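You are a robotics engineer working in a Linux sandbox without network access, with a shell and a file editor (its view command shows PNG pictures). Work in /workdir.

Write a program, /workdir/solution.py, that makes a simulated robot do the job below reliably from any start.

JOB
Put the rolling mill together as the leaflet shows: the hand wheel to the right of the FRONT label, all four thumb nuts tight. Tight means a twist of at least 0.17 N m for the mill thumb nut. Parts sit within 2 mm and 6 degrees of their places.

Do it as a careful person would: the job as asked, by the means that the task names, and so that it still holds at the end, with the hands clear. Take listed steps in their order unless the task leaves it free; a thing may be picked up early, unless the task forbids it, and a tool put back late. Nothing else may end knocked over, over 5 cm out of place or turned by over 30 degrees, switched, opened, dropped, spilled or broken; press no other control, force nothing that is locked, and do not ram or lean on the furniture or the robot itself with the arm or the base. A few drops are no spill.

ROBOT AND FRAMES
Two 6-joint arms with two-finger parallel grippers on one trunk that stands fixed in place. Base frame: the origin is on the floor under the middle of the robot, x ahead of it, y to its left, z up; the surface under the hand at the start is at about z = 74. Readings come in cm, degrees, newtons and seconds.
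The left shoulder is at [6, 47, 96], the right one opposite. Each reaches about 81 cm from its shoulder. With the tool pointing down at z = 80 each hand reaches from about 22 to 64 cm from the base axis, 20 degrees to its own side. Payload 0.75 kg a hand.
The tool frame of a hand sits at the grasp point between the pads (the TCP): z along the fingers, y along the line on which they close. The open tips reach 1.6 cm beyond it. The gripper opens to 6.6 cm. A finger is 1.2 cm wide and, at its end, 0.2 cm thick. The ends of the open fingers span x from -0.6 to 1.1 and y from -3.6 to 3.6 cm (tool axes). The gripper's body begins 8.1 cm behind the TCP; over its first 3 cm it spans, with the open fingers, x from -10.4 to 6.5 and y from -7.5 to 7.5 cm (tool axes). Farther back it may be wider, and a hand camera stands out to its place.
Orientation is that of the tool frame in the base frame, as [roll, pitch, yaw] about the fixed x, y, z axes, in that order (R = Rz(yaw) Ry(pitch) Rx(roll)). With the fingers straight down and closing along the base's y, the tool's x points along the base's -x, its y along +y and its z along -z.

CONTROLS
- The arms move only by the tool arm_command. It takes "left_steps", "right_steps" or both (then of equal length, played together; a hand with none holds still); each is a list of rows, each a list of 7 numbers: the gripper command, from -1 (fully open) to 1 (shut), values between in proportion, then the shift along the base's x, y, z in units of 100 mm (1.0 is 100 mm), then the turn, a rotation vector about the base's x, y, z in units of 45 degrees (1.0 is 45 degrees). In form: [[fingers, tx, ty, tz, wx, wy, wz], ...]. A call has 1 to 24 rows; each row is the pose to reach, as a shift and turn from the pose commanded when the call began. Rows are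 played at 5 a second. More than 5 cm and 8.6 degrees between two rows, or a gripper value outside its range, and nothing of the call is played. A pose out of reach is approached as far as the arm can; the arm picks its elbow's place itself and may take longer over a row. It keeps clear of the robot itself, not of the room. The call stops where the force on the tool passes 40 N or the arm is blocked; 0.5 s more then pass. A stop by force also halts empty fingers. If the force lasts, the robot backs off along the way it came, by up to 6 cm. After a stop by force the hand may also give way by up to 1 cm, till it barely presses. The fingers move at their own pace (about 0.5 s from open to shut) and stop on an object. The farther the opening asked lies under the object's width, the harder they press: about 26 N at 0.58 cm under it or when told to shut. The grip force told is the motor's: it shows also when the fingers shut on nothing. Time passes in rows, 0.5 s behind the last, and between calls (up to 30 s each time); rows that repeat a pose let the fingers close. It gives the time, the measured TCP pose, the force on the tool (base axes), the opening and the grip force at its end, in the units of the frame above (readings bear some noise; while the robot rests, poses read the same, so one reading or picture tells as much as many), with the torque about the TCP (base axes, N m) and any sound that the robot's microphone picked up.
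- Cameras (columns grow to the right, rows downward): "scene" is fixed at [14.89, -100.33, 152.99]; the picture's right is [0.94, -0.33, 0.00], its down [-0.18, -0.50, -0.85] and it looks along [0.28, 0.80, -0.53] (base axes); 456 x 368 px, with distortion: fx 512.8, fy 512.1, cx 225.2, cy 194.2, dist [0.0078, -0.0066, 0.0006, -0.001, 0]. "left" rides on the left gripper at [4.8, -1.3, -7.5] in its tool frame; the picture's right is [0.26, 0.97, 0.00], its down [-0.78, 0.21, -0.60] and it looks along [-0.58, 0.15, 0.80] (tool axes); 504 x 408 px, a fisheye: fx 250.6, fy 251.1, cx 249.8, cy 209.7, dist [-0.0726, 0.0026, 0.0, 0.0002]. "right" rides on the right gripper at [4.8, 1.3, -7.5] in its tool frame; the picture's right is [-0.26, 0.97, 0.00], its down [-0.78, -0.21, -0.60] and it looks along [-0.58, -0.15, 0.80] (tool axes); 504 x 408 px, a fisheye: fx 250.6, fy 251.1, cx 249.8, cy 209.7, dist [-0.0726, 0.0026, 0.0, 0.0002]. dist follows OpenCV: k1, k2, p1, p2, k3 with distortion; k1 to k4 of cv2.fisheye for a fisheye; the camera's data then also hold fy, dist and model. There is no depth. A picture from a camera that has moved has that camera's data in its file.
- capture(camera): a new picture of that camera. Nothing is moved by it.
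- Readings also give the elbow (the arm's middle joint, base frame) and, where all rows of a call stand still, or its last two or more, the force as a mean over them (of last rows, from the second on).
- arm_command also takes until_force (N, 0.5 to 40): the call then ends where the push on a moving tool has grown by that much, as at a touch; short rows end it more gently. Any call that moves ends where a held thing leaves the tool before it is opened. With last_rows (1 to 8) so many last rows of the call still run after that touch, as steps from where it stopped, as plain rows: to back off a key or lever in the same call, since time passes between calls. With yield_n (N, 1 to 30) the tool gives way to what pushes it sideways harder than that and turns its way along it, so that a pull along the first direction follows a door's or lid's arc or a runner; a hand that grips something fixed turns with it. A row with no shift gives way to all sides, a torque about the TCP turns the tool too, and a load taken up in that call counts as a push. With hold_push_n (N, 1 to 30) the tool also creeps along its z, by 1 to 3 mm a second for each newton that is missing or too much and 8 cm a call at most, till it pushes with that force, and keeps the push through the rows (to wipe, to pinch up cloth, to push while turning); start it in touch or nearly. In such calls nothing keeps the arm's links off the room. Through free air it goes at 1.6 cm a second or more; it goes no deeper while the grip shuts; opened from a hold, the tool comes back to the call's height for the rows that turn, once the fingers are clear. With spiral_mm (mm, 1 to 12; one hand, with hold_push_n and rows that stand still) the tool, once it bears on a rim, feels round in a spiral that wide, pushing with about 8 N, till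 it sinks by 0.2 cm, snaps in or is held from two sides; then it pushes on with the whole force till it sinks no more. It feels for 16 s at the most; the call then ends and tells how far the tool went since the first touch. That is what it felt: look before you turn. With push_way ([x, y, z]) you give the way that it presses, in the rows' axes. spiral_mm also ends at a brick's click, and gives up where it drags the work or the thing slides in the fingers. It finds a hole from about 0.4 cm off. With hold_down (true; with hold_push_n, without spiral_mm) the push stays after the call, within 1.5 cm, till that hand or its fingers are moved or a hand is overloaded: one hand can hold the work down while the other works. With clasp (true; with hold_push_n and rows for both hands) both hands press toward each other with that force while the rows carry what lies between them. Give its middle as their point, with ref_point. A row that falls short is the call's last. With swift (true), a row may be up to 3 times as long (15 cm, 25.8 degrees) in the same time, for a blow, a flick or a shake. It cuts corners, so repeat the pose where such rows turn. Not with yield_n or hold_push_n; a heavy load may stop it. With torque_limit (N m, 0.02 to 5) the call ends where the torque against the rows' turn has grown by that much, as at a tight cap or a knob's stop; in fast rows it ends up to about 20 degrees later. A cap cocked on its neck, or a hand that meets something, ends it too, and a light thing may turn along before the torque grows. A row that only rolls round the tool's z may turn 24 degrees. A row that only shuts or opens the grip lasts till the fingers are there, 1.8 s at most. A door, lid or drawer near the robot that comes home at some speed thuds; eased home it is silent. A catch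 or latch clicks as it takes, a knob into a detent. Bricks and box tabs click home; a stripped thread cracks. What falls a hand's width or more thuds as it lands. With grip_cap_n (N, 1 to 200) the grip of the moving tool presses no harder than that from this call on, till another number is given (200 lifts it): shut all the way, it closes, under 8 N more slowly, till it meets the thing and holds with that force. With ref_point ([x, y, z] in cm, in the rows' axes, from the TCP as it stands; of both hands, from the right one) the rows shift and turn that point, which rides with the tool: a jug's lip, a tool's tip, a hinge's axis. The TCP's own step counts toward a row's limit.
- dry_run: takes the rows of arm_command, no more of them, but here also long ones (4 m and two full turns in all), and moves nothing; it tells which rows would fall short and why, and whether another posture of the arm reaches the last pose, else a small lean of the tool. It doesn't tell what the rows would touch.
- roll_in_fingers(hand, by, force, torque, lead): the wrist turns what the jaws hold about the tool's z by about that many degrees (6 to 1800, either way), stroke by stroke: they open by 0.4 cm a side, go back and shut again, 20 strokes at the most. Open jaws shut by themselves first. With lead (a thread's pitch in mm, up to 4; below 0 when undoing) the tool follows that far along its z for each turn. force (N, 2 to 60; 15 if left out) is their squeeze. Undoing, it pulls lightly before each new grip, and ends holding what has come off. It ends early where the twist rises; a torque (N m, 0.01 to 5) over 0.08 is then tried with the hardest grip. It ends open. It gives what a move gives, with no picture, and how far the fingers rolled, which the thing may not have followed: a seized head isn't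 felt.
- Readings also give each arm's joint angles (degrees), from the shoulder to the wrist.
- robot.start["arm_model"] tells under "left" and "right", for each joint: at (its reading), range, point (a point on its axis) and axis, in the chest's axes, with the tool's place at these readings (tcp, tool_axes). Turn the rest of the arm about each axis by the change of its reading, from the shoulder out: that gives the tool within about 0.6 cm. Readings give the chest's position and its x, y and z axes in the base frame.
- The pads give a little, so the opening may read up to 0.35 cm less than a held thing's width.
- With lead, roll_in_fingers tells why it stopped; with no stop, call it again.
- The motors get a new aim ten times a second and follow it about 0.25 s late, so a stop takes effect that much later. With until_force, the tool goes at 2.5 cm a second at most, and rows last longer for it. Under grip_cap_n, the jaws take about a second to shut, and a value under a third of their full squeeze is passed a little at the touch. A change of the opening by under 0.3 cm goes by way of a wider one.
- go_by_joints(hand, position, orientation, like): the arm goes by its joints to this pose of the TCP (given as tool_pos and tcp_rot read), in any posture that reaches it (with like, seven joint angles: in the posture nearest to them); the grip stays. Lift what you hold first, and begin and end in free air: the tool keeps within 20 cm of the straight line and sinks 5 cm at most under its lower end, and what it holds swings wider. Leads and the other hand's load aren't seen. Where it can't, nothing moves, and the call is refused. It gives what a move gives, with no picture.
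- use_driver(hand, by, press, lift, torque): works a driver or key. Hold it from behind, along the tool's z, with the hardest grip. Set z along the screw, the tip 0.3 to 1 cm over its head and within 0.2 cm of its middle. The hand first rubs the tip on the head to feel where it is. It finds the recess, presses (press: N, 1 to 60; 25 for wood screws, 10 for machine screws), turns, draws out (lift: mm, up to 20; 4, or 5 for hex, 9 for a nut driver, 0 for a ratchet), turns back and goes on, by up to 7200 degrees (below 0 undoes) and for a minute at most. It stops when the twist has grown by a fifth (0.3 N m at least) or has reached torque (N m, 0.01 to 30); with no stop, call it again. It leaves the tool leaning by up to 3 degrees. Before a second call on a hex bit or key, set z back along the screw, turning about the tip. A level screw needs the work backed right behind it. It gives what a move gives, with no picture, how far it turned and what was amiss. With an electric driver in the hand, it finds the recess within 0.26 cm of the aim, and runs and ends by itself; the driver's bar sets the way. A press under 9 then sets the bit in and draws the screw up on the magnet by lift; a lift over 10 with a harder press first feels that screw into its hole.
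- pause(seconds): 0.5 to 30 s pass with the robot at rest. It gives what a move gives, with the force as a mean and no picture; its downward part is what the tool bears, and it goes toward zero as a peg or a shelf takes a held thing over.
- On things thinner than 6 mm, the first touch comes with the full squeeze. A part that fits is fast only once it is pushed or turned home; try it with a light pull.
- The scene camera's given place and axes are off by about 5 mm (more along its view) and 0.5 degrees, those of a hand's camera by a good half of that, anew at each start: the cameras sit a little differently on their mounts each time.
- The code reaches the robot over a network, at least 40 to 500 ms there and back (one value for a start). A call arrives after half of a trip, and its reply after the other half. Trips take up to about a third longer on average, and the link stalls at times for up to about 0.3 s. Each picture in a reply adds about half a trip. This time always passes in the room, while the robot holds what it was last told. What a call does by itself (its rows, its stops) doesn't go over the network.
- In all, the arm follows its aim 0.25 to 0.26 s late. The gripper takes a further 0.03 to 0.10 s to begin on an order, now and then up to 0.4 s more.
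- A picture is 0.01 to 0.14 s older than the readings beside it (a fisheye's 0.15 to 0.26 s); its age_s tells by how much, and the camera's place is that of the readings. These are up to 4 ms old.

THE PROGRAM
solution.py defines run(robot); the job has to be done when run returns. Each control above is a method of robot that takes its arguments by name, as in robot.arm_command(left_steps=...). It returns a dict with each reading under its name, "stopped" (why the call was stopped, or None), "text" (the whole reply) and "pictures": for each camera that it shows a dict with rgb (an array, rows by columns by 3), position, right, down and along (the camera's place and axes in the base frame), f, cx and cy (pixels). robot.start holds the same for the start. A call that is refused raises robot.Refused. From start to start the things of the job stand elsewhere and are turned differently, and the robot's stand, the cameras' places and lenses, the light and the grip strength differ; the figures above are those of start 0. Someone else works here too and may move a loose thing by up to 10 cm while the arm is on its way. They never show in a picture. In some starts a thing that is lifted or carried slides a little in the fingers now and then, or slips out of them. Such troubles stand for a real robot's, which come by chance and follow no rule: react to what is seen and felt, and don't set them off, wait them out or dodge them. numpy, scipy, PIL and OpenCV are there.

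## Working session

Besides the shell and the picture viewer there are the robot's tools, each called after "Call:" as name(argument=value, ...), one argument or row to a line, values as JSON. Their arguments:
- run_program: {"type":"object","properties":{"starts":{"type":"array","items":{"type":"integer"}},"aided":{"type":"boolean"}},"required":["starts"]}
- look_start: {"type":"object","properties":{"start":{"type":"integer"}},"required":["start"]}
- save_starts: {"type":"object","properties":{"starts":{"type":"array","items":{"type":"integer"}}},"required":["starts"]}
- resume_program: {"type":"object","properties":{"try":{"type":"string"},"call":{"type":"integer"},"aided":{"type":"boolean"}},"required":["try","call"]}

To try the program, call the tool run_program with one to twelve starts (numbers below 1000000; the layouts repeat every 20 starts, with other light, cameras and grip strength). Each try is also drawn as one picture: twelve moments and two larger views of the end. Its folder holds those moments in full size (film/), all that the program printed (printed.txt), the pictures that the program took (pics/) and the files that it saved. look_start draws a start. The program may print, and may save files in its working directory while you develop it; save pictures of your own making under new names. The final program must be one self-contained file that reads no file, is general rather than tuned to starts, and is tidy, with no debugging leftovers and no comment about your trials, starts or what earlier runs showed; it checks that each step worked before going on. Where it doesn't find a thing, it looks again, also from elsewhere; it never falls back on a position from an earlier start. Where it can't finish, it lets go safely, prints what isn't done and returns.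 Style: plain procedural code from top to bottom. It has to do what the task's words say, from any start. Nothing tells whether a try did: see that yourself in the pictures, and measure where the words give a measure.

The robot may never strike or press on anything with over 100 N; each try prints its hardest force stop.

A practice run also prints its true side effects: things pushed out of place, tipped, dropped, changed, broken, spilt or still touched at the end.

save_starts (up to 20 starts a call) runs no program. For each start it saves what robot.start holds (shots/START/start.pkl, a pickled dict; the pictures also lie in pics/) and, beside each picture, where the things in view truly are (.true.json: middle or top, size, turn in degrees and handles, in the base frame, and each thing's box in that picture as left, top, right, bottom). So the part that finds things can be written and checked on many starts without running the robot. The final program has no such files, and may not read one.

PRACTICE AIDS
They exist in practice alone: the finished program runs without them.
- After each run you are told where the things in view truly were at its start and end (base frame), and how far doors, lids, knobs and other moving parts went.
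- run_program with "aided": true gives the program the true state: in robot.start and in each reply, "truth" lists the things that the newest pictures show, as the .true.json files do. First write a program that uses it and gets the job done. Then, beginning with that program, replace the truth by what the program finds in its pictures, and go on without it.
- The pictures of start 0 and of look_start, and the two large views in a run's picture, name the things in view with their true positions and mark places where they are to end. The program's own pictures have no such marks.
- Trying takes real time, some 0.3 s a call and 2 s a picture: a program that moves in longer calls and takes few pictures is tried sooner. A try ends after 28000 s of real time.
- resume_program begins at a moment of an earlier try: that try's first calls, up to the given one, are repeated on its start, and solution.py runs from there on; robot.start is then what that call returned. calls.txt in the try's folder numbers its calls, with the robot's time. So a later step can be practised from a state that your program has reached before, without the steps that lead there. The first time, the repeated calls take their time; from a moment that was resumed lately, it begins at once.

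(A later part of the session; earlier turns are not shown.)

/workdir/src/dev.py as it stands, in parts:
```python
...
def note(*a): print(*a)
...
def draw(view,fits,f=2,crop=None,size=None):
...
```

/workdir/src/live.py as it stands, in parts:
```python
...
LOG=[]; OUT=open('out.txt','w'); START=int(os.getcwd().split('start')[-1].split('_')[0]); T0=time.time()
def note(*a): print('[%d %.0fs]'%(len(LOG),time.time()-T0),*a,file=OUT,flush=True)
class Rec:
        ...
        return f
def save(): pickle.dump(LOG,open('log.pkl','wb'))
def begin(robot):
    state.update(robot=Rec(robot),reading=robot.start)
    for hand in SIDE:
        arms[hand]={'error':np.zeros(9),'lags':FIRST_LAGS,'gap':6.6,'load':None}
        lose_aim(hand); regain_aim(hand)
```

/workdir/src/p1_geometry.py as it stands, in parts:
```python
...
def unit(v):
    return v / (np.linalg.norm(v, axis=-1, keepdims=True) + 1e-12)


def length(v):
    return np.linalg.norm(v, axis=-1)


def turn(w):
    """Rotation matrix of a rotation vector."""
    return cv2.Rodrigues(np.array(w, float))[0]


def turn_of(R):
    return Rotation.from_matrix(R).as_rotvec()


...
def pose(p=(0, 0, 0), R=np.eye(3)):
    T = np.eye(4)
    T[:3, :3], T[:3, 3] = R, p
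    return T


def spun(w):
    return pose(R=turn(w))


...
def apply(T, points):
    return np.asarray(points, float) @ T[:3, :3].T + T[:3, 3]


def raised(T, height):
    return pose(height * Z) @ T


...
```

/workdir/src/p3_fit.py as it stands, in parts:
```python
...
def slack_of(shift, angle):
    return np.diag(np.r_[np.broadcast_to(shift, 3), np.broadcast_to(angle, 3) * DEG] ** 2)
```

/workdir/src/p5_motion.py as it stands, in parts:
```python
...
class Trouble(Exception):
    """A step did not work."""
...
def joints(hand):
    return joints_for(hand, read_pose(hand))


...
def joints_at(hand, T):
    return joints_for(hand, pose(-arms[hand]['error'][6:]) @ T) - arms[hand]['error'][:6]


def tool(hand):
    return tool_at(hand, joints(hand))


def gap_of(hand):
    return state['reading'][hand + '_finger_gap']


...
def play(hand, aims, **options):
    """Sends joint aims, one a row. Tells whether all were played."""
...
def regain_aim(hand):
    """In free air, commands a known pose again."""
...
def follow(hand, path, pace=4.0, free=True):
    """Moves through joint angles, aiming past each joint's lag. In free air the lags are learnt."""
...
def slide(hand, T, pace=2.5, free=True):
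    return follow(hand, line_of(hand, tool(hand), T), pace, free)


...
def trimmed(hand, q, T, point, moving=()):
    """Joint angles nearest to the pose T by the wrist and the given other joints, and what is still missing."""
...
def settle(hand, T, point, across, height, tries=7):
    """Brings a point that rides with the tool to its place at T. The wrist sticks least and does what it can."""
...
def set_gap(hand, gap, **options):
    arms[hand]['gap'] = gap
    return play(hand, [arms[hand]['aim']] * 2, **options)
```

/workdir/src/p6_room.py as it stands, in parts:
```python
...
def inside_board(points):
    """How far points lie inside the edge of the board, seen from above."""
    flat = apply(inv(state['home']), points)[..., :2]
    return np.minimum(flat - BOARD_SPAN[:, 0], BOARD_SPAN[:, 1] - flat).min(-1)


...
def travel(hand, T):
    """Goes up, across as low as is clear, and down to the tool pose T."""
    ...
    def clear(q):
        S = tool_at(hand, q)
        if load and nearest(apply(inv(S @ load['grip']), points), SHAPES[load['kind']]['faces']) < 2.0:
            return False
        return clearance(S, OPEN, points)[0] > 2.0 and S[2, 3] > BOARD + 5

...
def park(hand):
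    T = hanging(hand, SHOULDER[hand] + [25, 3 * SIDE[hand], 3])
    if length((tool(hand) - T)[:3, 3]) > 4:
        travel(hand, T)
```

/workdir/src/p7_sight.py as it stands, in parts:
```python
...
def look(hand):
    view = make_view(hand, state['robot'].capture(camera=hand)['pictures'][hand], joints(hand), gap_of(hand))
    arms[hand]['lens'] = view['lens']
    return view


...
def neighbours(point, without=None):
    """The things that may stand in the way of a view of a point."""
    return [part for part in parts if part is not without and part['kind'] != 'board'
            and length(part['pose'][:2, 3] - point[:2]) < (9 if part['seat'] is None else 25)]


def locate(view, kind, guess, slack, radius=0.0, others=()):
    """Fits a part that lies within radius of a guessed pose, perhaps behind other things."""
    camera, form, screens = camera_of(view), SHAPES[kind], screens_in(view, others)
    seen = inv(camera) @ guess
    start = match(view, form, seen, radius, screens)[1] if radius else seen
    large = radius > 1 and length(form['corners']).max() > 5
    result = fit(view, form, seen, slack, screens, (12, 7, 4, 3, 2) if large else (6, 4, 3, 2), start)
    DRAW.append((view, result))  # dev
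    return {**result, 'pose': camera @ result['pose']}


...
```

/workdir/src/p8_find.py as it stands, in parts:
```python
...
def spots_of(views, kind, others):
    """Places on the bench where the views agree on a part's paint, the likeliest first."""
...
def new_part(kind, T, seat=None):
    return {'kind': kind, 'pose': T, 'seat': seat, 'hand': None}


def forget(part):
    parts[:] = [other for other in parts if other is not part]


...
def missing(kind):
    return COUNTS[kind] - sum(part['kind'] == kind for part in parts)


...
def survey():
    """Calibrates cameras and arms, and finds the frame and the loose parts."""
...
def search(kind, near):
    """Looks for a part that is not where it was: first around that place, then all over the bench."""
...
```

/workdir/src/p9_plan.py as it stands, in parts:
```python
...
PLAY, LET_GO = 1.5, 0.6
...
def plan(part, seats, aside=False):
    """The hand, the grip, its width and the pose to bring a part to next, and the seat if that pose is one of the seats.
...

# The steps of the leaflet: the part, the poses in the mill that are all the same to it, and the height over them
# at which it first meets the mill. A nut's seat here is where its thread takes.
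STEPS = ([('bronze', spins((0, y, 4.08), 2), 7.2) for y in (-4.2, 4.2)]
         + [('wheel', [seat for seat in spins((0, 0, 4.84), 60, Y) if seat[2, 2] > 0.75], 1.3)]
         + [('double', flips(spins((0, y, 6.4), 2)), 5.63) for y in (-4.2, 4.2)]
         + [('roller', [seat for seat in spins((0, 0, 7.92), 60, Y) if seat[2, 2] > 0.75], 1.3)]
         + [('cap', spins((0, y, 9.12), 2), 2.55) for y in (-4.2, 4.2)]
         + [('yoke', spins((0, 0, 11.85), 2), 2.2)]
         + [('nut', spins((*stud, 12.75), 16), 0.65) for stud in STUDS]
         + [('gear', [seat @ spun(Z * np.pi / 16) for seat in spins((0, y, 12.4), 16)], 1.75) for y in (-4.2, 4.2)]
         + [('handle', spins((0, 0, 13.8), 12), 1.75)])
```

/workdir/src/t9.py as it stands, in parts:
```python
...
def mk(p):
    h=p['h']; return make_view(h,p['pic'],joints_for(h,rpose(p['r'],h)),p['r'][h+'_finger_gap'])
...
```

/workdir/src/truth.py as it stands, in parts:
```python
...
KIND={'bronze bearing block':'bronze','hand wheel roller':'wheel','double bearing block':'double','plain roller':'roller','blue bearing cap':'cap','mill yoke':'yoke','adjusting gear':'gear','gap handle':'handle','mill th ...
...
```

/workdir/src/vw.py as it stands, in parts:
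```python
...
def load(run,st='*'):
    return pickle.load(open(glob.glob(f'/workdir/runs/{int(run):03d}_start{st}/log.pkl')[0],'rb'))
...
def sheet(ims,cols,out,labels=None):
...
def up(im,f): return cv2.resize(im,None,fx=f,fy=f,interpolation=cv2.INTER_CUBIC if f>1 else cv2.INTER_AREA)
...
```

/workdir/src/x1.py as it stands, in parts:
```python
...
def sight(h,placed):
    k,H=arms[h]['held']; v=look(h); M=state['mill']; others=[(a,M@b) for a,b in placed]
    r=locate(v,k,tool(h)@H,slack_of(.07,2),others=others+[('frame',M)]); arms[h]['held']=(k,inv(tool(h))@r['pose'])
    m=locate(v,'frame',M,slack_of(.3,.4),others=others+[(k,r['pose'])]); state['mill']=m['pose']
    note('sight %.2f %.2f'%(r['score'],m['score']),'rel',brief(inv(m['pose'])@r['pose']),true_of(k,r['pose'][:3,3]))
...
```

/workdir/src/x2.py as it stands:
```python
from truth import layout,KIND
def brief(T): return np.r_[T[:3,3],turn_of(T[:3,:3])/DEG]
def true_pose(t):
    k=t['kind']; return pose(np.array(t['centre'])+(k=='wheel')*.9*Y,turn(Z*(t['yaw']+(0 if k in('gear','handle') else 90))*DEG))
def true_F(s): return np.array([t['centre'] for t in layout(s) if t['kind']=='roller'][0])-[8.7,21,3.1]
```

```bash
cd /workdir/src; 
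cat > pa_steps.py <<'E'


# ---------------------------------------------------------------- picking up and setting down

def level_slack(T, across, height, tilt, spin):
    """The covariance, in a part's own axes, of errors that are given in the room's axes."""
    R = np.kron(np.eye(2), T[:3, :3])
    return R.T @ slack_of((across, across, height), (tilt, tilt, spin)) @ R


def backed_off(T, distance):
    """A tool pose moved up along the faces of its fingers."""
    return pose(distance * unit(Z - T[2, 1] * T[:3, 1])) @ T


def held_pose(part):
    return tool(part['hand']) @ part['held']


def lose(part, why):
    """Gives a part up for lost, so that it will be looked for."""
    if part['hand']:
        part['pose'], arms[part['hand']]['load'], state['dropped'] = held_pose(part), None, True
    state['last seen'][part['kind']] = part['pose'][:3, 3]
    forget(part)
    raise Trouble(f'the {part["kind"]} {why}')


def see_held(part, view, radius):
    """Finds how a part sits in the fingers. Tells how well it is seen."""
    guess = held_pose(part)
    tips = inv(part['held']) @ pose(TIPS)
    carry = np.kron(np.eye(2), tips[:3, :3])
    carry[:3, 3:] = np.cross(tips[:3, 3], tips[:3, :3].T).T
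    slack = carry @ slack_of((0.05 + 0.3 * radius, 0.08, 0.05 + 0.2 * radius), (1.5, 2 + 6 * radius, 2 + 3 * radius)) @ carry.T
    found = locate(view, part['kind'], guess, slack, radius, neighbours(guess[:3, 3], part))
    note('  held %.2f' % found['score'], brief(inv(tips) @ inv(guess) @ found['pose'] @ tips), gap_of(part['hand']))  # dev
    part.update(pose=found['pose'], held=inv(tool(part['hand'])) @ found['pose'])
    return found['score']


def reach_for(hand, T, width):
    set_gap(hand, width + PLAY)
    slide(hand, backed_off(T, 0.25))
    settle(hand, T, TIPS, 0.1, 0.13)


def pick(part, hand, grip, width):
    park(OTHER[hand])
    arms[hand]['gap'] = OPEN
    travel(hand, backed_off(part['pose'] @ grip, 4.5))
    found = locate(look(hand), part['kind'], part['pose'], level_slack(part['pose'], 0.5, 0.15, 2, 5), 1.0,
                   neighbours(part['pose'][:3, 3], part))
    note('  pick %.2f' % found['score'], brief(found['pose']), brief(inv(part['pose']) @ found['pose']))  # dev
    if found['score'] < 0.22:
        lose(part, 'is not where it was')
    part.update(pose=found['pose'], taken=found['pose'])
    reach_for(hand, part['pose'] @ grip, width)
    set_gap(hand, 0)
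    if not -0.45 < gap_of(hand) - width < 0.3:
        note('  gap', gap_of(hand), width)  # dev
        set_gap(hand, width + PLAY)
        lose(part, 'was missed')
    part.update(hand=hand, held=inv(tool(hand)) @ part['pose'])
    part['held'][1, 3] = inv(grip)[1, 3]
    arms[hand]['load'] = part
    slide(hand, raised(tool(hand), 3))
    if see_held(part, look(hand), 0.5) < 0.2:
        raise Trouble(f'the {part["kind"]} sits badly in the fingers')


def let_go(part, play, distance):
    hand = part['hand']
    part['hand'] = arms[hand]['load'] = None
    set_gap(hand, gap_of(hand) + play)
    slide(hand, backed_off(tool(hand), distance))


def set_down(part, T):
    hand = part['hand']
    travel(hand, raised(T, 1.2) @ inv(part['held']))
    slide(hand, raised(T, -0.2) @ inv(part['held']), 0.6, free=False)
    part['pose'] = pose((*held_pose(part)[:2, 3], T[2, 3]), T[:3, :3])
    note('  down', brief(inv(T) @ held_pose(part)))  # dev
    let_go(part, PLAY, 4.5)


# ---------------------------------------------------------------- putting parts into the mill

def move_mill(T):
    state['work'] = T
    for part in parts:
        if part['seat'] is not None:
            part['pose'] = T @ part['seat']


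def see_mill(view, radius=0.0):
    """Corrects the pose of the mill by a view of the frame and of the yoke, if that is on."""
    rigid = [part for part in parts if part['seat'] is not None and part['kind'] in ('frame', 'yoke')]
    others = [part for part in neighbours(state['work'][:3, 3]) if part is not rigid[-1]]
    found = locate(view, rigid[-1]['kind'], rigid[-1]['pose'], slack_of(0.3 + radius / 2, (0.4, 0.4, 1 + 3 * radius)), radius, others)
    note('  mill %.2f %d' % (found['score'], found['count']), brief(inv(rigid[-1]['pose']) @ found['pose']))  # dev
    if found['score'] < 0.3:
        raise Trouble('the mill is not where it was')
    move_mill(found['pose'] @ inv(rigid[-1]['seat']))


def off_seat(part, seat):
    """How far a held part is from its seat, in the mill's axes."""
    return (inv(state['work']) @ held_pose(part) - seat)[:3, 3]


def over_seat(part, seat, height):
    """The tool pose that holds a part at a height over its seat."""
    return state['work'] @ raised(seat, height) @ inv(part['held'])


def foot_of(part, seat):
    """The point of a held part that goes in first, in the tool frame."""
    return apply(part['held'], seat[2, :3] * (SHAPES[part['kind']]['corners'] @ seat[2, :3]).min())


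def line_up(part, seat, height):
    """Brings a held part to a height over its seat, by sight."""
    hand = part['hand']
    for tries in range(4):
        view = look(hand)
        see_held(part, view, 0.0 if tries else 0.4)
        see_mill(view, 0.0 if tries else 0.6)
        note('  line', off_seat(part, seat), turn_of((inv(state['work']) @ held_pose(part) @ inv(seat))[:3, :3]) / DEG)  # dev
        near = np.all(abs(off_seat(part, seat) - height * Z) < (0.15, 0.15, 0.4))
        if not near:
            slide(hand, over_seat(part, seat, height + 0.1))
        settle(hand, over_seat(part, seat, height), foot_of(part, seat), 0.03 if near else 0.05, 0.17)
        if near:
            return


def lower(part, seat, height):
    """Aims a held part at a height over its seat. Tells how far it stays above that."""
    hand, T = part['hand'], over_seat(part, seat, height)
    q = joints_at(hand, T)
    if abs(q[0] - joints(hand)[0]) < 0.25 * DEG:
        q[0] = joints(hand)[0]
    follow(hand, [trimmed(hand, q, T, foot_of(part, seat))[0]], 0.7, free=False)
    note('  lower %.2f' % height, off_seat(part, seat), state['reading'][hand + '_force'], gap_of(hand))  # dev
    return off_seat(part, seat)[2] - height


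def feel(part, seat, radius):
    """Rubs a held part round in a widening spiral, by the wrist, so that it finds its way in."""
    hand, q, foot = part['hand'], joints(part['hand']), foot_of(part, seat)
    middle, aims = over_seat(part, seat, off_seat(part, seat)[2]), []
    pivot = pose(apply(middle, foot))
    for share in [*np.linspace(0, 1, 23), 0]:
        angle = 6 * np.pi * share
        sway = pose(radius * share ** 0.7 * turn(Z * angle)[0], turn(Z * 1.5 * DEG * np.sin(1.4 * angle)))
        wrist = trimmed(hand, q, pivot @ sway @ inv(pivot) @ middle, foot)[0] - arms[hand]['lags'].mean(0)
        aims.append(np.r_[arms[hand]['aim'][:3], wrist[3:]])
    play(hand, aims)
    note('  feel', off_seat(part, seat), state['reading'][hand + '_force'], gap_of(hand))  # dev


def sink(part, seat, heights):
    """Lowers a held part through heights, feeling for the way where it is held up. Tells whether it got there."""
    for height in heights:
        if lower(part, seat, height) > 0.3:
            for radius in (0.2, 0.35):
                feel(part, seat, radius)
                if off_seat(part, seat)[2] - height < 0.22:
                    break
            else:
                return False
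    return True


def insert(part, seat, gates):
    """Puts a held part on its seat. gates are the heights over it at which it may catch."""
    hand = part['hand']
    travel(hand, over_seat(part, seat, gates[0] + 1.6))
    for _ in range(4):
        for gate, next_gate in zip(gates, gates[1:] + (-0.2,)):
            if gate == gates[0] or part['kind'] in ROLLERS:
                line_up(part, seat, gate + 0.4)
            count = int((gate - next_gate - 0.8) / 1.5 + 1.8)
            if not sink(part, seat, np.linspace(gate - 0.45, next_gate + 0.35, count)):
                break
        else:
            lower(part, seat, -0.2)
            if off_seat(part, seat)[2] < 0.25:
                part.update(seat=seat, pose=state['work'] @ seat)
                let_go(part, LET_GO, max(gates[0], 3))
                return
        regain_aim(hand)
        slide(hand, over_seat(part, seat, gates[0] + 1.0), 1.2, free=False)
    raise Trouble(f'the {part["kind"]} does not go in')


def check_seated(part, hand):
    """Looks whether a part that was just let go sits on its seat."""
    set_gap(hand, OPEN if part['kind'] not in ROLLERS else 4.5)
    view = look(hand)
    see_mill(view)
    found = locate(view, part['kind'], part['pose'], slack_of(0.15, 3), 0, neighbours(part['pose'][:3, 3], part))
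    note('  SEATED %.2f %d' % (found['score'], found['count']), brief(inv(part['pose']) @ found['pose']), true_of(part))  # dev


def loose(kind):
    """The loose part of a kind that lies nearest to the mill."""
    if missing(kind):
        search(kind, state['last seen'].get(kind))
    return min((part for part in parts if part['kind'] == kind and part['seat'] is None),
               key=lambda part: length((part['pose'] - state['work'])[:3, 3]))


def mount(kind, seats, gates):
    part = loose(kind)
    for _ in range(5):
        hand, grip, width, goal, seat = plan(part, seats)
        pick(part, hand, grip, width)
        if seat is not None:
            insert(part, seat, gates)
            return check_seated(part, hand)
        set_down(part, goal)
    raise Trouble(f'the {kind} cannot be brought to the mill')


# ---------------------------------------------------------------- tightening the nuts

NUT_POINT = np.array([0.28, 0.0, 1.48])
TIGHT = 0.24


def rolled(hand, stud, roll, height=12.0):
    """The upright tool pose with the fingertips round a stud at a height and the last joint at a roll."""
    T = state['work'] @ pose((*stud, height), turn(np.pi * Y))
    return T @ spun(Z * SIDE[hand] * (roll - joints_at(hand, T)[5])) @ pose(-NUT_POINT)


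def stroke(hand, stud, rolls, **options):
    """Rolls the fingers round a stud, while the rest of the wrist keeps them centred on it."""
    q, aims = joints(hand), []
    for roll in rolls:
        wrist = trimmed(hand, np.r_[q[:5], roll], rolled(hand, stud, roll), NUT_POINT)[0] - arms[hand]['lags'].mean(0)
        aims.append(np.r_[arms[hand]['aim'][:3], wrist[3:5], roll])
    return play(hand, aims, swift=True, **options)


def tighten(stud):
    hand = min(SIDE, key=lambda h: length(apply(state['work'], (*stud, 0)) - SHOULDER[h]))
    rolls = SIDE[hand] * np.linspace(-165, 165, 15) * DEG
    park(OTHER[hand])
    arms[hand]['gap'] = 4.0
    travel(hand, rolled(hand, stud, rolls[0], 15))
    see_mill(look(hand), 0.6)
    slide(hand, rolled(hand, stud, rolls[0], 12.2))
    for count in range(16):
        settle(hand, rolled(hand, stud, rolls[0]), NUT_POINT, 0.08, 0.17)
        set_gap(hand, 0, grip_cap_n=12)
        gap = gap_of(hand)
        stroke(hand, stud, rolls[1:], torque_limit=0.3)
        twist = state['reading'][hand + '_wrist_torque'][2]
        note('  stroke', count, gap, gap_of(hand), state['reading'][hand + '_wrist_torque'], state['reading'][hand + '_force'], joints(hand)[5] / DEG, apply(inv(state['work']) @ tool(hand), NUT_POINT), state['reading']['clock'])  # dev
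        set_gap(hand, 3.5, grip_cap_n=200)
        if twist > TIGHT:
            break
        regain_aim(hand)
        stroke(hand, stud, np.linspace(arms[hand]['aim'][5], rolls[0], 15)[1:])
    slide(hand, raised(tool(hand), 3))
E
python - <<'E'
s=open('p6_room.py').read()
s=s.replace("load['grip']","load['held']"); open('p6_room.py','w').write(s)
s=open('p9_plan.py').read()
s=s.replace("2), 7.2)","2), (7.2,))").replace("""4.84), 60, Y) if seat[2, 2] > 0.75], 1.3)""","""4.84), 60, Y) if seat[2, 2] > 0.75], (7.2, 1.3))""").replace("5.63)","(5.63, 1.3))").replace("""7.92), 60, Y) if seat[2, 2] > 0.75], 1.3)""","""7.92), 60, Y) if seat[2, 2] > 0.75], (4.1, 1.3))""").replace("2), 2.55)","2), (2.55, 1.3))").replace("2), 2.2)","2), (2.2,))").replace("16), 0.65)","16), (0.65,))").replace("16)], 1.75)","16)], (1.75,))").replace("12), 1.75)","12), (1.75, 0.8))")
s=s.replace("and the height over them\n# at which it first meets the mill.","and the heights over them\n# at which it may catch on the mill.")
open('p9_plan.py','w').write(s)
s=open('live.py').read()
s=s.replace("state.update(robot=Rec(robot),reading=robot.start)","state.update({'robot':Rec(robot),'reading':robot.start,'troubles':0,'dropped':False,'last seen':{},'lane':np.zeros((0,2))})").replace("'load':None}","'load':None,'tint':BOARD_TINT}")
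s=s.replace("def note(*a): print('[%d %.0fs]'%(len(LOG),","BASE=[0]\ndef note(*a): print('[%d %.0fs]'%(BASE[0]+len(LOG),")
s=s.replace("def save(): pickle.dump(LOG,open('log.pkl','wb'))","""DRAW=[]
def save():
    pickle.dump(LOG,open('log.pkl','wb')); pickle.dump(DRAW,open('draw.pkl','wb'))
def checkpoint(name):
    pickle.dump((arms,{k:v for k,v in state.items() if k!='robot'},parts,BASE[0]+len(LOG)),open(f'ck_{name}.pkl','wb')); note('CHECKPOINT',name,'cpu %.0f'%time.process_time(),'clock',state['reading']['clock'])
def restore(robot,run,name):
    import glob
    a,s,p,BASE[0]=pickle.load(open(glob.glob(f'/workdir/runs/{run:03d}_start{START}*/ck_{name}.pkl')[0],'rb')); arms.update(a); state.update(s); parts[:]=p; state.update(robot=Rec(robot))""")
open('live.py','w').write(s)
s=open('p7_sight.py').read()
s=s.replace("DRAW.append((view, result))  # dev","DRAW.append(({'rgb': view['rgb'], 'lens': view['lens'], 'n': view.get('n')}, result))  # dev").replace("    arms[hand]['lens'] = view['lens']\n","    arms[hand]['lens'] = view['lens']\n    view['n'] = BASE[0] + len(LOG)  # dev\n")
open('p7_sight.py','w').write(s)
E
cat >> x2.py <<'E'
def true_of(part):
    t=min((t for t in state.get('truth') or () if KIND.get(t['name'])==part['kind']),key=lambda t:length(t['centre']-part['pose'][:3,3]),default=None)
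    return t and (t['centre'],t['yaw'],t['tilt'])
E
cat > show.py <<'E'
# show.py RUN START "call numbers" [size] [crop margin]
from dev import *
D=pickle.load(open(glob.glob(f'/workdir/runs/{int(sys.argv[1]):03d}_start{sys.argv[2]}*/draw.pkl')[0],'rb')); G={}
for v,r in D: G.setdefault(v['n'],(v,[]))[1].append(r)
ix=[max(k for k in G if k<=i) for i in eval('['+sys.argv[3]+']')]; size=int(sys.argv[4]) if len(sys.argv)>4 else 400
sheet([draw(*G[i],crop=int(sys.argv[5]) if len(sys.argv)>5 else 15,size=size) for i in ix],min(len(ix),1600//size),'a.png',ix)
E
echo "p1_geometry p2_shapes p2c_parts p3a_view p3_fit p4_eye p5_motion p6_room p7_sight p8_find p9_plan pa_steps x2" > order.txt
cat > ../solution.py <<'E'
exec(open('/workdir/src/live.py').read())
def run(robot):
  try:
    begin(robot); survey(); note([(k,missing(k)) for k in COUNTS if missing(k)]); move_mill(state['home']); checkpoint('survey')
    for k,step in enumerate(STEPS[:8]):
        mount(*step); checkpoint(k)
  except Exception: note(traceback.format_exc())
  finally: save()
E
```

```text
(no output)
```

Call:
run_program(
  starts=[19],
  aided=true,
)

```text
start 19: the program ran to its end; ended at 117 s after 69 calls; force stops 0; side effects: none; picture: runs/015_start19/film.png
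truly, at the start (base frame, cm): bronze bearing block middle [58.4, 25.3, 75.6], turned 24.0 degrees; bronze bearing block middle [29.4, 52.8, 74.8], turned 13.0 degrees; hand wheel roller middle [50.4, 38.1, 77.9], turned -90.0 degrees; double bearing block middle [42.3, 41.9, 76.3], turned 130.0 degrees; double bearing block middle [65.7, 29.8, 75.5], turned 163.0 degrees; plain roller middle [57.7, 39.0, 77.9], turned -90.0 degrees; blue bearing cap middle [64.7, 36.8, 75.2], turned -41.0 degrees; blue bearing cap middle [36.7, 39.9, 76.0], turned -44.0 degrees; mill yoke middle [58.0, -5.0, 77.1], turned 37.0 degrees; adjusting gear middle [30.7, -13.2, 75.6], turned 50.0 degrees; adjusting gear middle [41.8, -3.1, 75.8], turned 76.0 degrees; gap handle middle [41.8, -15.6, 76.4], turned -175.0 degrees; mill thumb nut middle [35.0, 24.0, 75.5], turned -90.0 degrees; mill thumb nut middle [36.2, 19.9, 75.5], turned 67.0 degrees; mill thumb nut middle [34.2, 11.8, 75.5], turned -70.0 degrees; mill thumb nut middle [36.2, 3.0, 75.5], turned 131.0 degrees
truly, at the end (base frame, cm): bronze bearing block middle [58.6, 25.2, 75.6], turned 23.0 degrees; bronze bearing block middle [29.4, 52.8, 74.8], turned 13.0 degrees; hand wheel roller middle [50.4, 38.1, 77.9], turned -90.0 degrees; double bearing block middle [42.3, 41.9, 76.3], turned 130.0 degrees; double bearing block middle [65.7, 29.8, 75.5], turned 163.0 degrees; plain roller middle [57.7, 39.0, 77.9], turned -90.0 degrees; blue bearing cap middle [64.7, 36.8, 75.2], turned -41.0 degrees; blue bearing cap middle [36.7, 39.9, 76.0], turned -44.0 degrees; mill yoke middle [58.0, -5.0, 77.1], turned 37.0 degrees; adjusting gear middle [30.7, -13.2, 75.6], turned 50.0 degrees; adjusting gear middle [41.8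, -3.1, 75.8], turned 76.0 degrees; gap handle middle [41.8, -15.6, 76.4], turned -175.0 degrees; mill thumb nut middle [35.0, 24.0, 75.5], turned -90.0 degrees; mill thumb nut middle [36.2, 19.9, 75.5], turned 67.0 degrees; mill thumb nut middle [34.2, 11.8, 75.5], turned -70.0 degrees; mill thumb nut middle [36.2, 3.0, 75.5], turned 131.0 degrees
```

```bash
cd /workdir; cat runs/015_start19/out.txt
```

```text
[53 95s] frame 0.66 12 0.7 [48.55 17.61 74.8   0.    0.   -0.2 ]
[56 107s] label 20 20 2.3466494845360826
[56 107s]   find wheel False 0.47 [49.99 38.87 77.65 -0.18 -0.64 -0.07]
[56 108s]   find yoke False 0.64 [ 57.52  -5.46  77.09  13.61   7.15 125.61]
[56 108s]   find handle False 0.52 [ 41.2  -16.01  76.45  -0.37   0.11   4.02]
[56 109s]   find gear False 0.45 [41.24 -3.53 75.69 -0.08 -0.34  8.56]
[56 109s]   find gear False 0.39 [ 29.93 -13.61  75.62  11.91  -0.83   4.94]
[56 110s]   find cap False 0.56 [36.32 39.68 75.98  1.21 -0.14 45.62]
[56 111s]   find cap False 0.52 [64.4  36.54 75.05  0.58 -1.45 48.89]
[56 112s]   find bronze False 0.58 [ 29.01  52.56  75.29   3.86   0.62 102.78]
[56 114s]   find bronze False 0.42 [ 57.88  25.    75.49   0.25  -2.37 113.4 ]
[56 114s]   find nut False 0.18 [65.46 29.1  75.39 -1.71 -6.35  1.78]
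[56 114s]   find nut False 0.16 [41.17 41.58 75.82  5.55 -0.14  5.03]
[56 114s]   find nut False 0.57 [35.71  2.63 75.4  -0.53 -1.39 -1.43]
[56 114s]   find nut False 0.67 [33.68 11.45 75.36 -0.58 -2.79  0.15]
[56 114s]   find nut False 0.63 [34.51 23.7  75.48 -3.72  0.23 -3.32]
[56 115s]   find nut False 0.52 [35.7  19.63 75.44  2.29 -1.46 -1.03]
[56 116s]   find double False 0.46 [65.21 29.39 75.38 -1.32 -0.75 72.59]
[56 116s]   find double False 0.49 [41.83 41.67 76.33  0.78  0.48 39.85]
[56 117s]   find roller False 0.24 [ 56.47  41.41  76.74 -13.11   3.25  -3.24]
[56 117s]   find roller False 0.15 [23.38 14.7  78.93 -2.35 -7.47  0.45]
[56 117s]   find roller False 0.12 [ 21.11  -9.63  78.15  -0.47  -2.69 137.41]
[56 117s]   find roller False 0.29 [ 26.13  27.56  74.81   1.35 -12.14  -0.84]
[56 117s]   find roller False 0.15 [19.07  9.45 78.54  9.97  8.79 90.6 ]
[60 140s]   find roller True 0.31 [56.47 41.5  78.1  -3.18  5.94 -0.65]
[60 140s] []
[60 140s] CHECKPOINT survey cpu 18 clock 102.7
[60 142s] plan bronze [ 57.88  25.    75.49   0.25  -2.37 113.4 ] cost 10.2 left [ 39.88  31.64  75.58   0.     0.   180.  ] lean 9 10 3.35 12
[62 148s]   pick 0.61 [ 57.95  24.85  75.51  -0.02  -2.85 113.21] [-0.17 -0.01  0.03 -0.46 -0.03 -0.19]
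[68 157s]   gap 2.52 3.35
[69 159s] Traceback (most recent call last):
  File "solution.py", line 6, in run
    mount(*step); checkpoint(k)
    ~~~~~^^^^^^^
  File "/workdir/src/pa_steps.py", line 220, in mount
    pick(part, hand, grip, width)
    ~~~~^^^^^^^^^^^^^^^^^^^^^^^^^
  File "/workdir/src/pa_steps.py", line 63, in pick
    lose(part, 'was missed')
    ~~~~^^^^^^^^^^^^^^^^^^^^
  File "/workdir/src/pa_steps.py", line 26, in lose
    raise Trouble(f'the {part["kind"]} {why}')
<run_path>.Trouble: the bronze was missed
```

```bash
cd /workdir/src; export OMP_NUM_THREADS=1 OPENBLAS_NUM_THREADS=1
cat > off.py <<'E'
from t9 import *
import dev
dev.brief=brief; dev.BASE=[0]; dev.LOG=[]
def ck(run,st,name):
    a,s,p,n=pickle.load(open(glob.glob(f'/workdir/runs/{run:03d}_start{st}*/ck_{name}.pkl')[0],'rb')); arms.update(a); state.update(s); parts[:]=p; return n
def numbered(run,st):
    L=load(run,str(st)+'*'); return {i+1:e for i,e in enumerate(L)}
E
python - <<'E'
from off import *
ck(15,19,'survey'); L=numbered(15,19); P=[n for n in L if L[n]['kind']=='pic']; print(P)
G=state['home']@pose((8.7,21,3.0)); ims=[]
for n in (P[6],P[7],P[8],58,60):
    v=mk(L[n]); r=locate(v,'roller',G,slack_of(.5,3),1,[p for p in parts if p['kind'] not in('roller','board')]); print(r['score'],r['count'],brief(inv(state['home'])@r['pose'])); ims.append(draw(v,[DRAW[-1][1]],crop=40,size=400))
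sheet(ims,3,'a.png')
print(spots_of([mk(L[n]) for n in P[6:24]],'roller',[p for p in parts if p['kind'] not in('roller','board')])[:3],G[:3,3])
E
```

```text
[5, 7, 9, 12, 14, 16, 18, 20, 22, 24, 26, 28, 30, 32, 34, 37, 39, 41, 43, 45, 47, 49, 51, 53, 56, 58, 60, 62]
0.522468979482046 92.23039288270954 [ 8.71 21.05  2.93 -0.41 -0.33 -0.29]
0.4414343871990285 119.92154801866762 [ 8.84 20.93  2.42 -2.87  0.33 -2.03]
0.5405686282495054 17.589114755606438 [ 8.72 21.13  2.56  1.41  0.    0.74]
0.5490554768713628 139.11049469564244 [ 8.61 20.97  3.08  0.66  0.35 -0.58]
0.59945559688428 153.27042058266215 [ 8.6  21.07  3.1  -0.53  2.01 -1.01]
[[ 54.8 -48.   78. ]
 [ 54.8  40.8  78. ]
 [ 23.2  16.   78. ]] [57.33 38.58 77.8 ]
```

View /workdir/v/a.png

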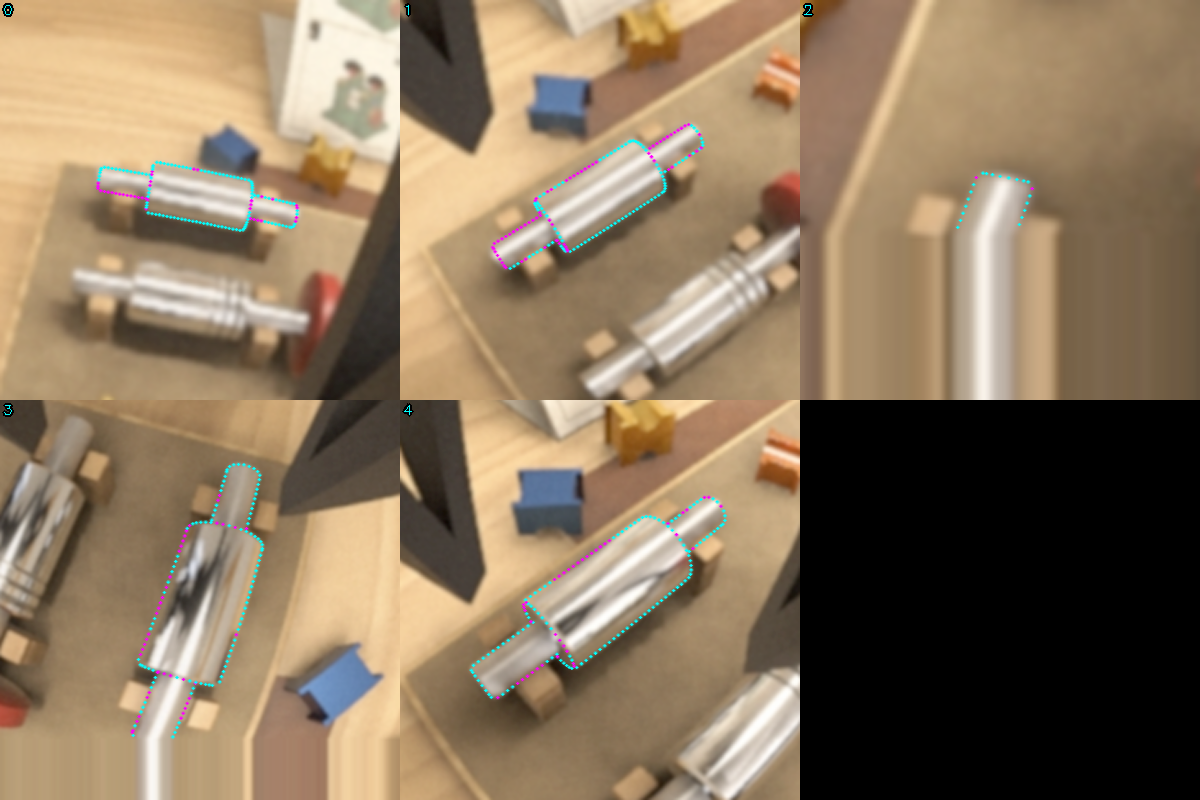

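```bash
cd /workdir/src; 
cat > ed.py <<'E'
def sub(f,*pairs):
    s=open('/workdir/src/'+f+'.py').read()
    for a,b in zip(pairs[::2],pairs[1::2]):
        if isinstance(a,tuple): i=s.index(a[0]); j=s.index(a[1],i+1) if a[1] else len(s); s=s[:i]+b+s[j:]
        else:
            assert a in s,(f,a); s=s.replace(a,b)
    open('/workdir/src/'+f+'.py','w').write(s)
E
python - <<'E'
from ed import sub
sub('p2c_parts',"BOARD_SPAN = np.array([(-19.3, 12.8), (-30.0, 30.0)])\n","BOARD_SPAN = np.array([(-19.3, 12.8), (-30.0, 30.0)])\nCRADLES = [(8.7, 21.0, 3.1), (1.4, 21.0, 3.1)]\n",
"rests = [box((-1.0, 11.2), (y - 0.8, y + 0.8), (0, 3.3)) for y in (16.7, 25.5)]","rests = [box((-1.8, 1.8), (3.7 * j, 4.8 * j), (-3.1, 0.2)) + cradle for cradle in CRADLES for j in (1, -1)]")
sub('p8_find',"        spots = [spot for spot in spots_of(views, kind, known) if inside_board(spot) > -22]\n",
"        spots = [*apply(state['home'], CRADLES[:1])] * (kind == 'roller')\n        spots += [spot for spot in spots_of(views, kind, known) if inside_board(spot) > -22]\n",
"0.5 + 0.6 * SIGNS[kind][2], screens)","radius, screens)",
"    for R in rotations:\n        height","    radius = 3.5 if kind == 'roller' else 0.5 + 0.6 * SIGNS[kind][2]\n    for R in rotations:\n        height",
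"part = new_part(kind, T)\n            if","part = new_part(kind, grounded(kind, T))\n            if",
"def overlap(a, b):",'''def grounded(kind, T):
    """The pose of a part that seems to be just over or under the ground, moved onto it."""
    points = apply(T, SHAPES[kind]['cloud'])
    gap = (points[:, 2] - np.where(inside_board(points) > 0.3, BOARD, TABLE)).min()
    return raised(T, -gap) if abs(gap) < 0.6 and kind not in ROLLERS else T


def overlap(a, b):''')
sub('p9_plan',"[(0.2 * Z, X, 3.35, 1, False)]","[((SHAPES[kind]['corners'][:, 2].max() - 0.8) * Z, X, 3.0, 1, False)]")
sub('pa_steps',"if not -0.45 < gap_of(hand) - width < 0.3:","if not 0.55 * width < gap_of(hand) < width + 0.7:")
E
```

```text
(no output)
```

Call:
run_program(
  starts=[19],
  aided=true,
)

```text
start 19: the program ran to its end; ended at 578 s after 449 calls; force stops 0; side effects: none; picture: runs/016_start19/film.png
truly, at the start (base frame, cm): bronze bearing block middle [58.4, 25.3, 75.6], turned 24.0 degrees; bronze bearing block middle [29.4, 52.8, 74.8], turned 13.0 degrees; hand wheel roller middle [50.4, 38.1, 77.9], turned -90.0 degrees; double bearing block middle [42.3, 41.9, 76.3], turned 130.0 degrees; double bearing block middle [65.7, 29.8, 75.5], turned 163.0 degrees; plain roller middle [57.7, 39.0, 77.9], turned -90.0 degrees; blue bearing cap middle [64.7, 36.8, 75.2], turned -41.0 degrees; blue bearing cap middle [36.7, 39.9, 76.0], turned -44.0 degrees; mill yoke middle [58.0, -5.0, 77.1], turned 37.0 degrees; adjusting gear middle [30.7, -13.2, 75.6], turned 50.0 degrees; adjusting gear middle [41.8, -3.1, 75.8], turned 76.0 degrees; gap handle middle [41.8, -15.6, 76.4], turned -175.0 degrees; mill thumb nut middle [35.0, 24.0, 75.5],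 turned -90.0 degrees; mill thumb nut middle [36.2, 19.9, 75.5], turned 67.0 degrees; mill thumb nut middle [34.2, 11.8, 75.5], turned -70.0 degrees; mill thumb nut middle [36.2, 3.0, 75.5], turned 131.0 degrees
truly, at the end (base frame, cm): bronze bearing block middle [49.0, 13.5, 79.0], turned 90.0 degrees; hand wheel roller middle [49.0, 16.8, 79.7], turned -90.0 degrees; double bearing block middle [49.0, 21.9, 81.3], turned 90.0 degrees; double bearing block middle [49.0, 13.5, 81.3], turned 90.0 degrees; plain roller middle [49.0, 17.7, 82.8], turned -90.0 degrees; blue bearing cap middle [49.0, 13.5, 84.1], turned 89.0 degrees; blue bearing cap middle [49.0, 21.9, 84.1], turned -90.0 degrees; mill yoke middle [58.1, -5.1, 77.0], turned 38.0 degrees; adjusting gear middle [30.7, -13.3, 75.5], turned 50.0 degrees; adjusting gear middle [41.8, -3.2, 75.8], turned 76.0 degrees; gap handle middle [41.8, -15.6, 76.4], turned -175.0 degrees; mill thumb nut middle [35.0, 23.9, 75.5], turned -90.0 degrees; mill thumb nut middle [36.2, 19.8, 75.5], turned 67.0 degrees; mill thumb nut middle [34.2, 11.7, 75.5], turned -70.0 degrees; mill thumb nut middle [36.2, 2.9, 75.5], turned 131.0 degrees; mill frame middle [49.0, 17.7, 81.1], turned -90.0 degrees
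```

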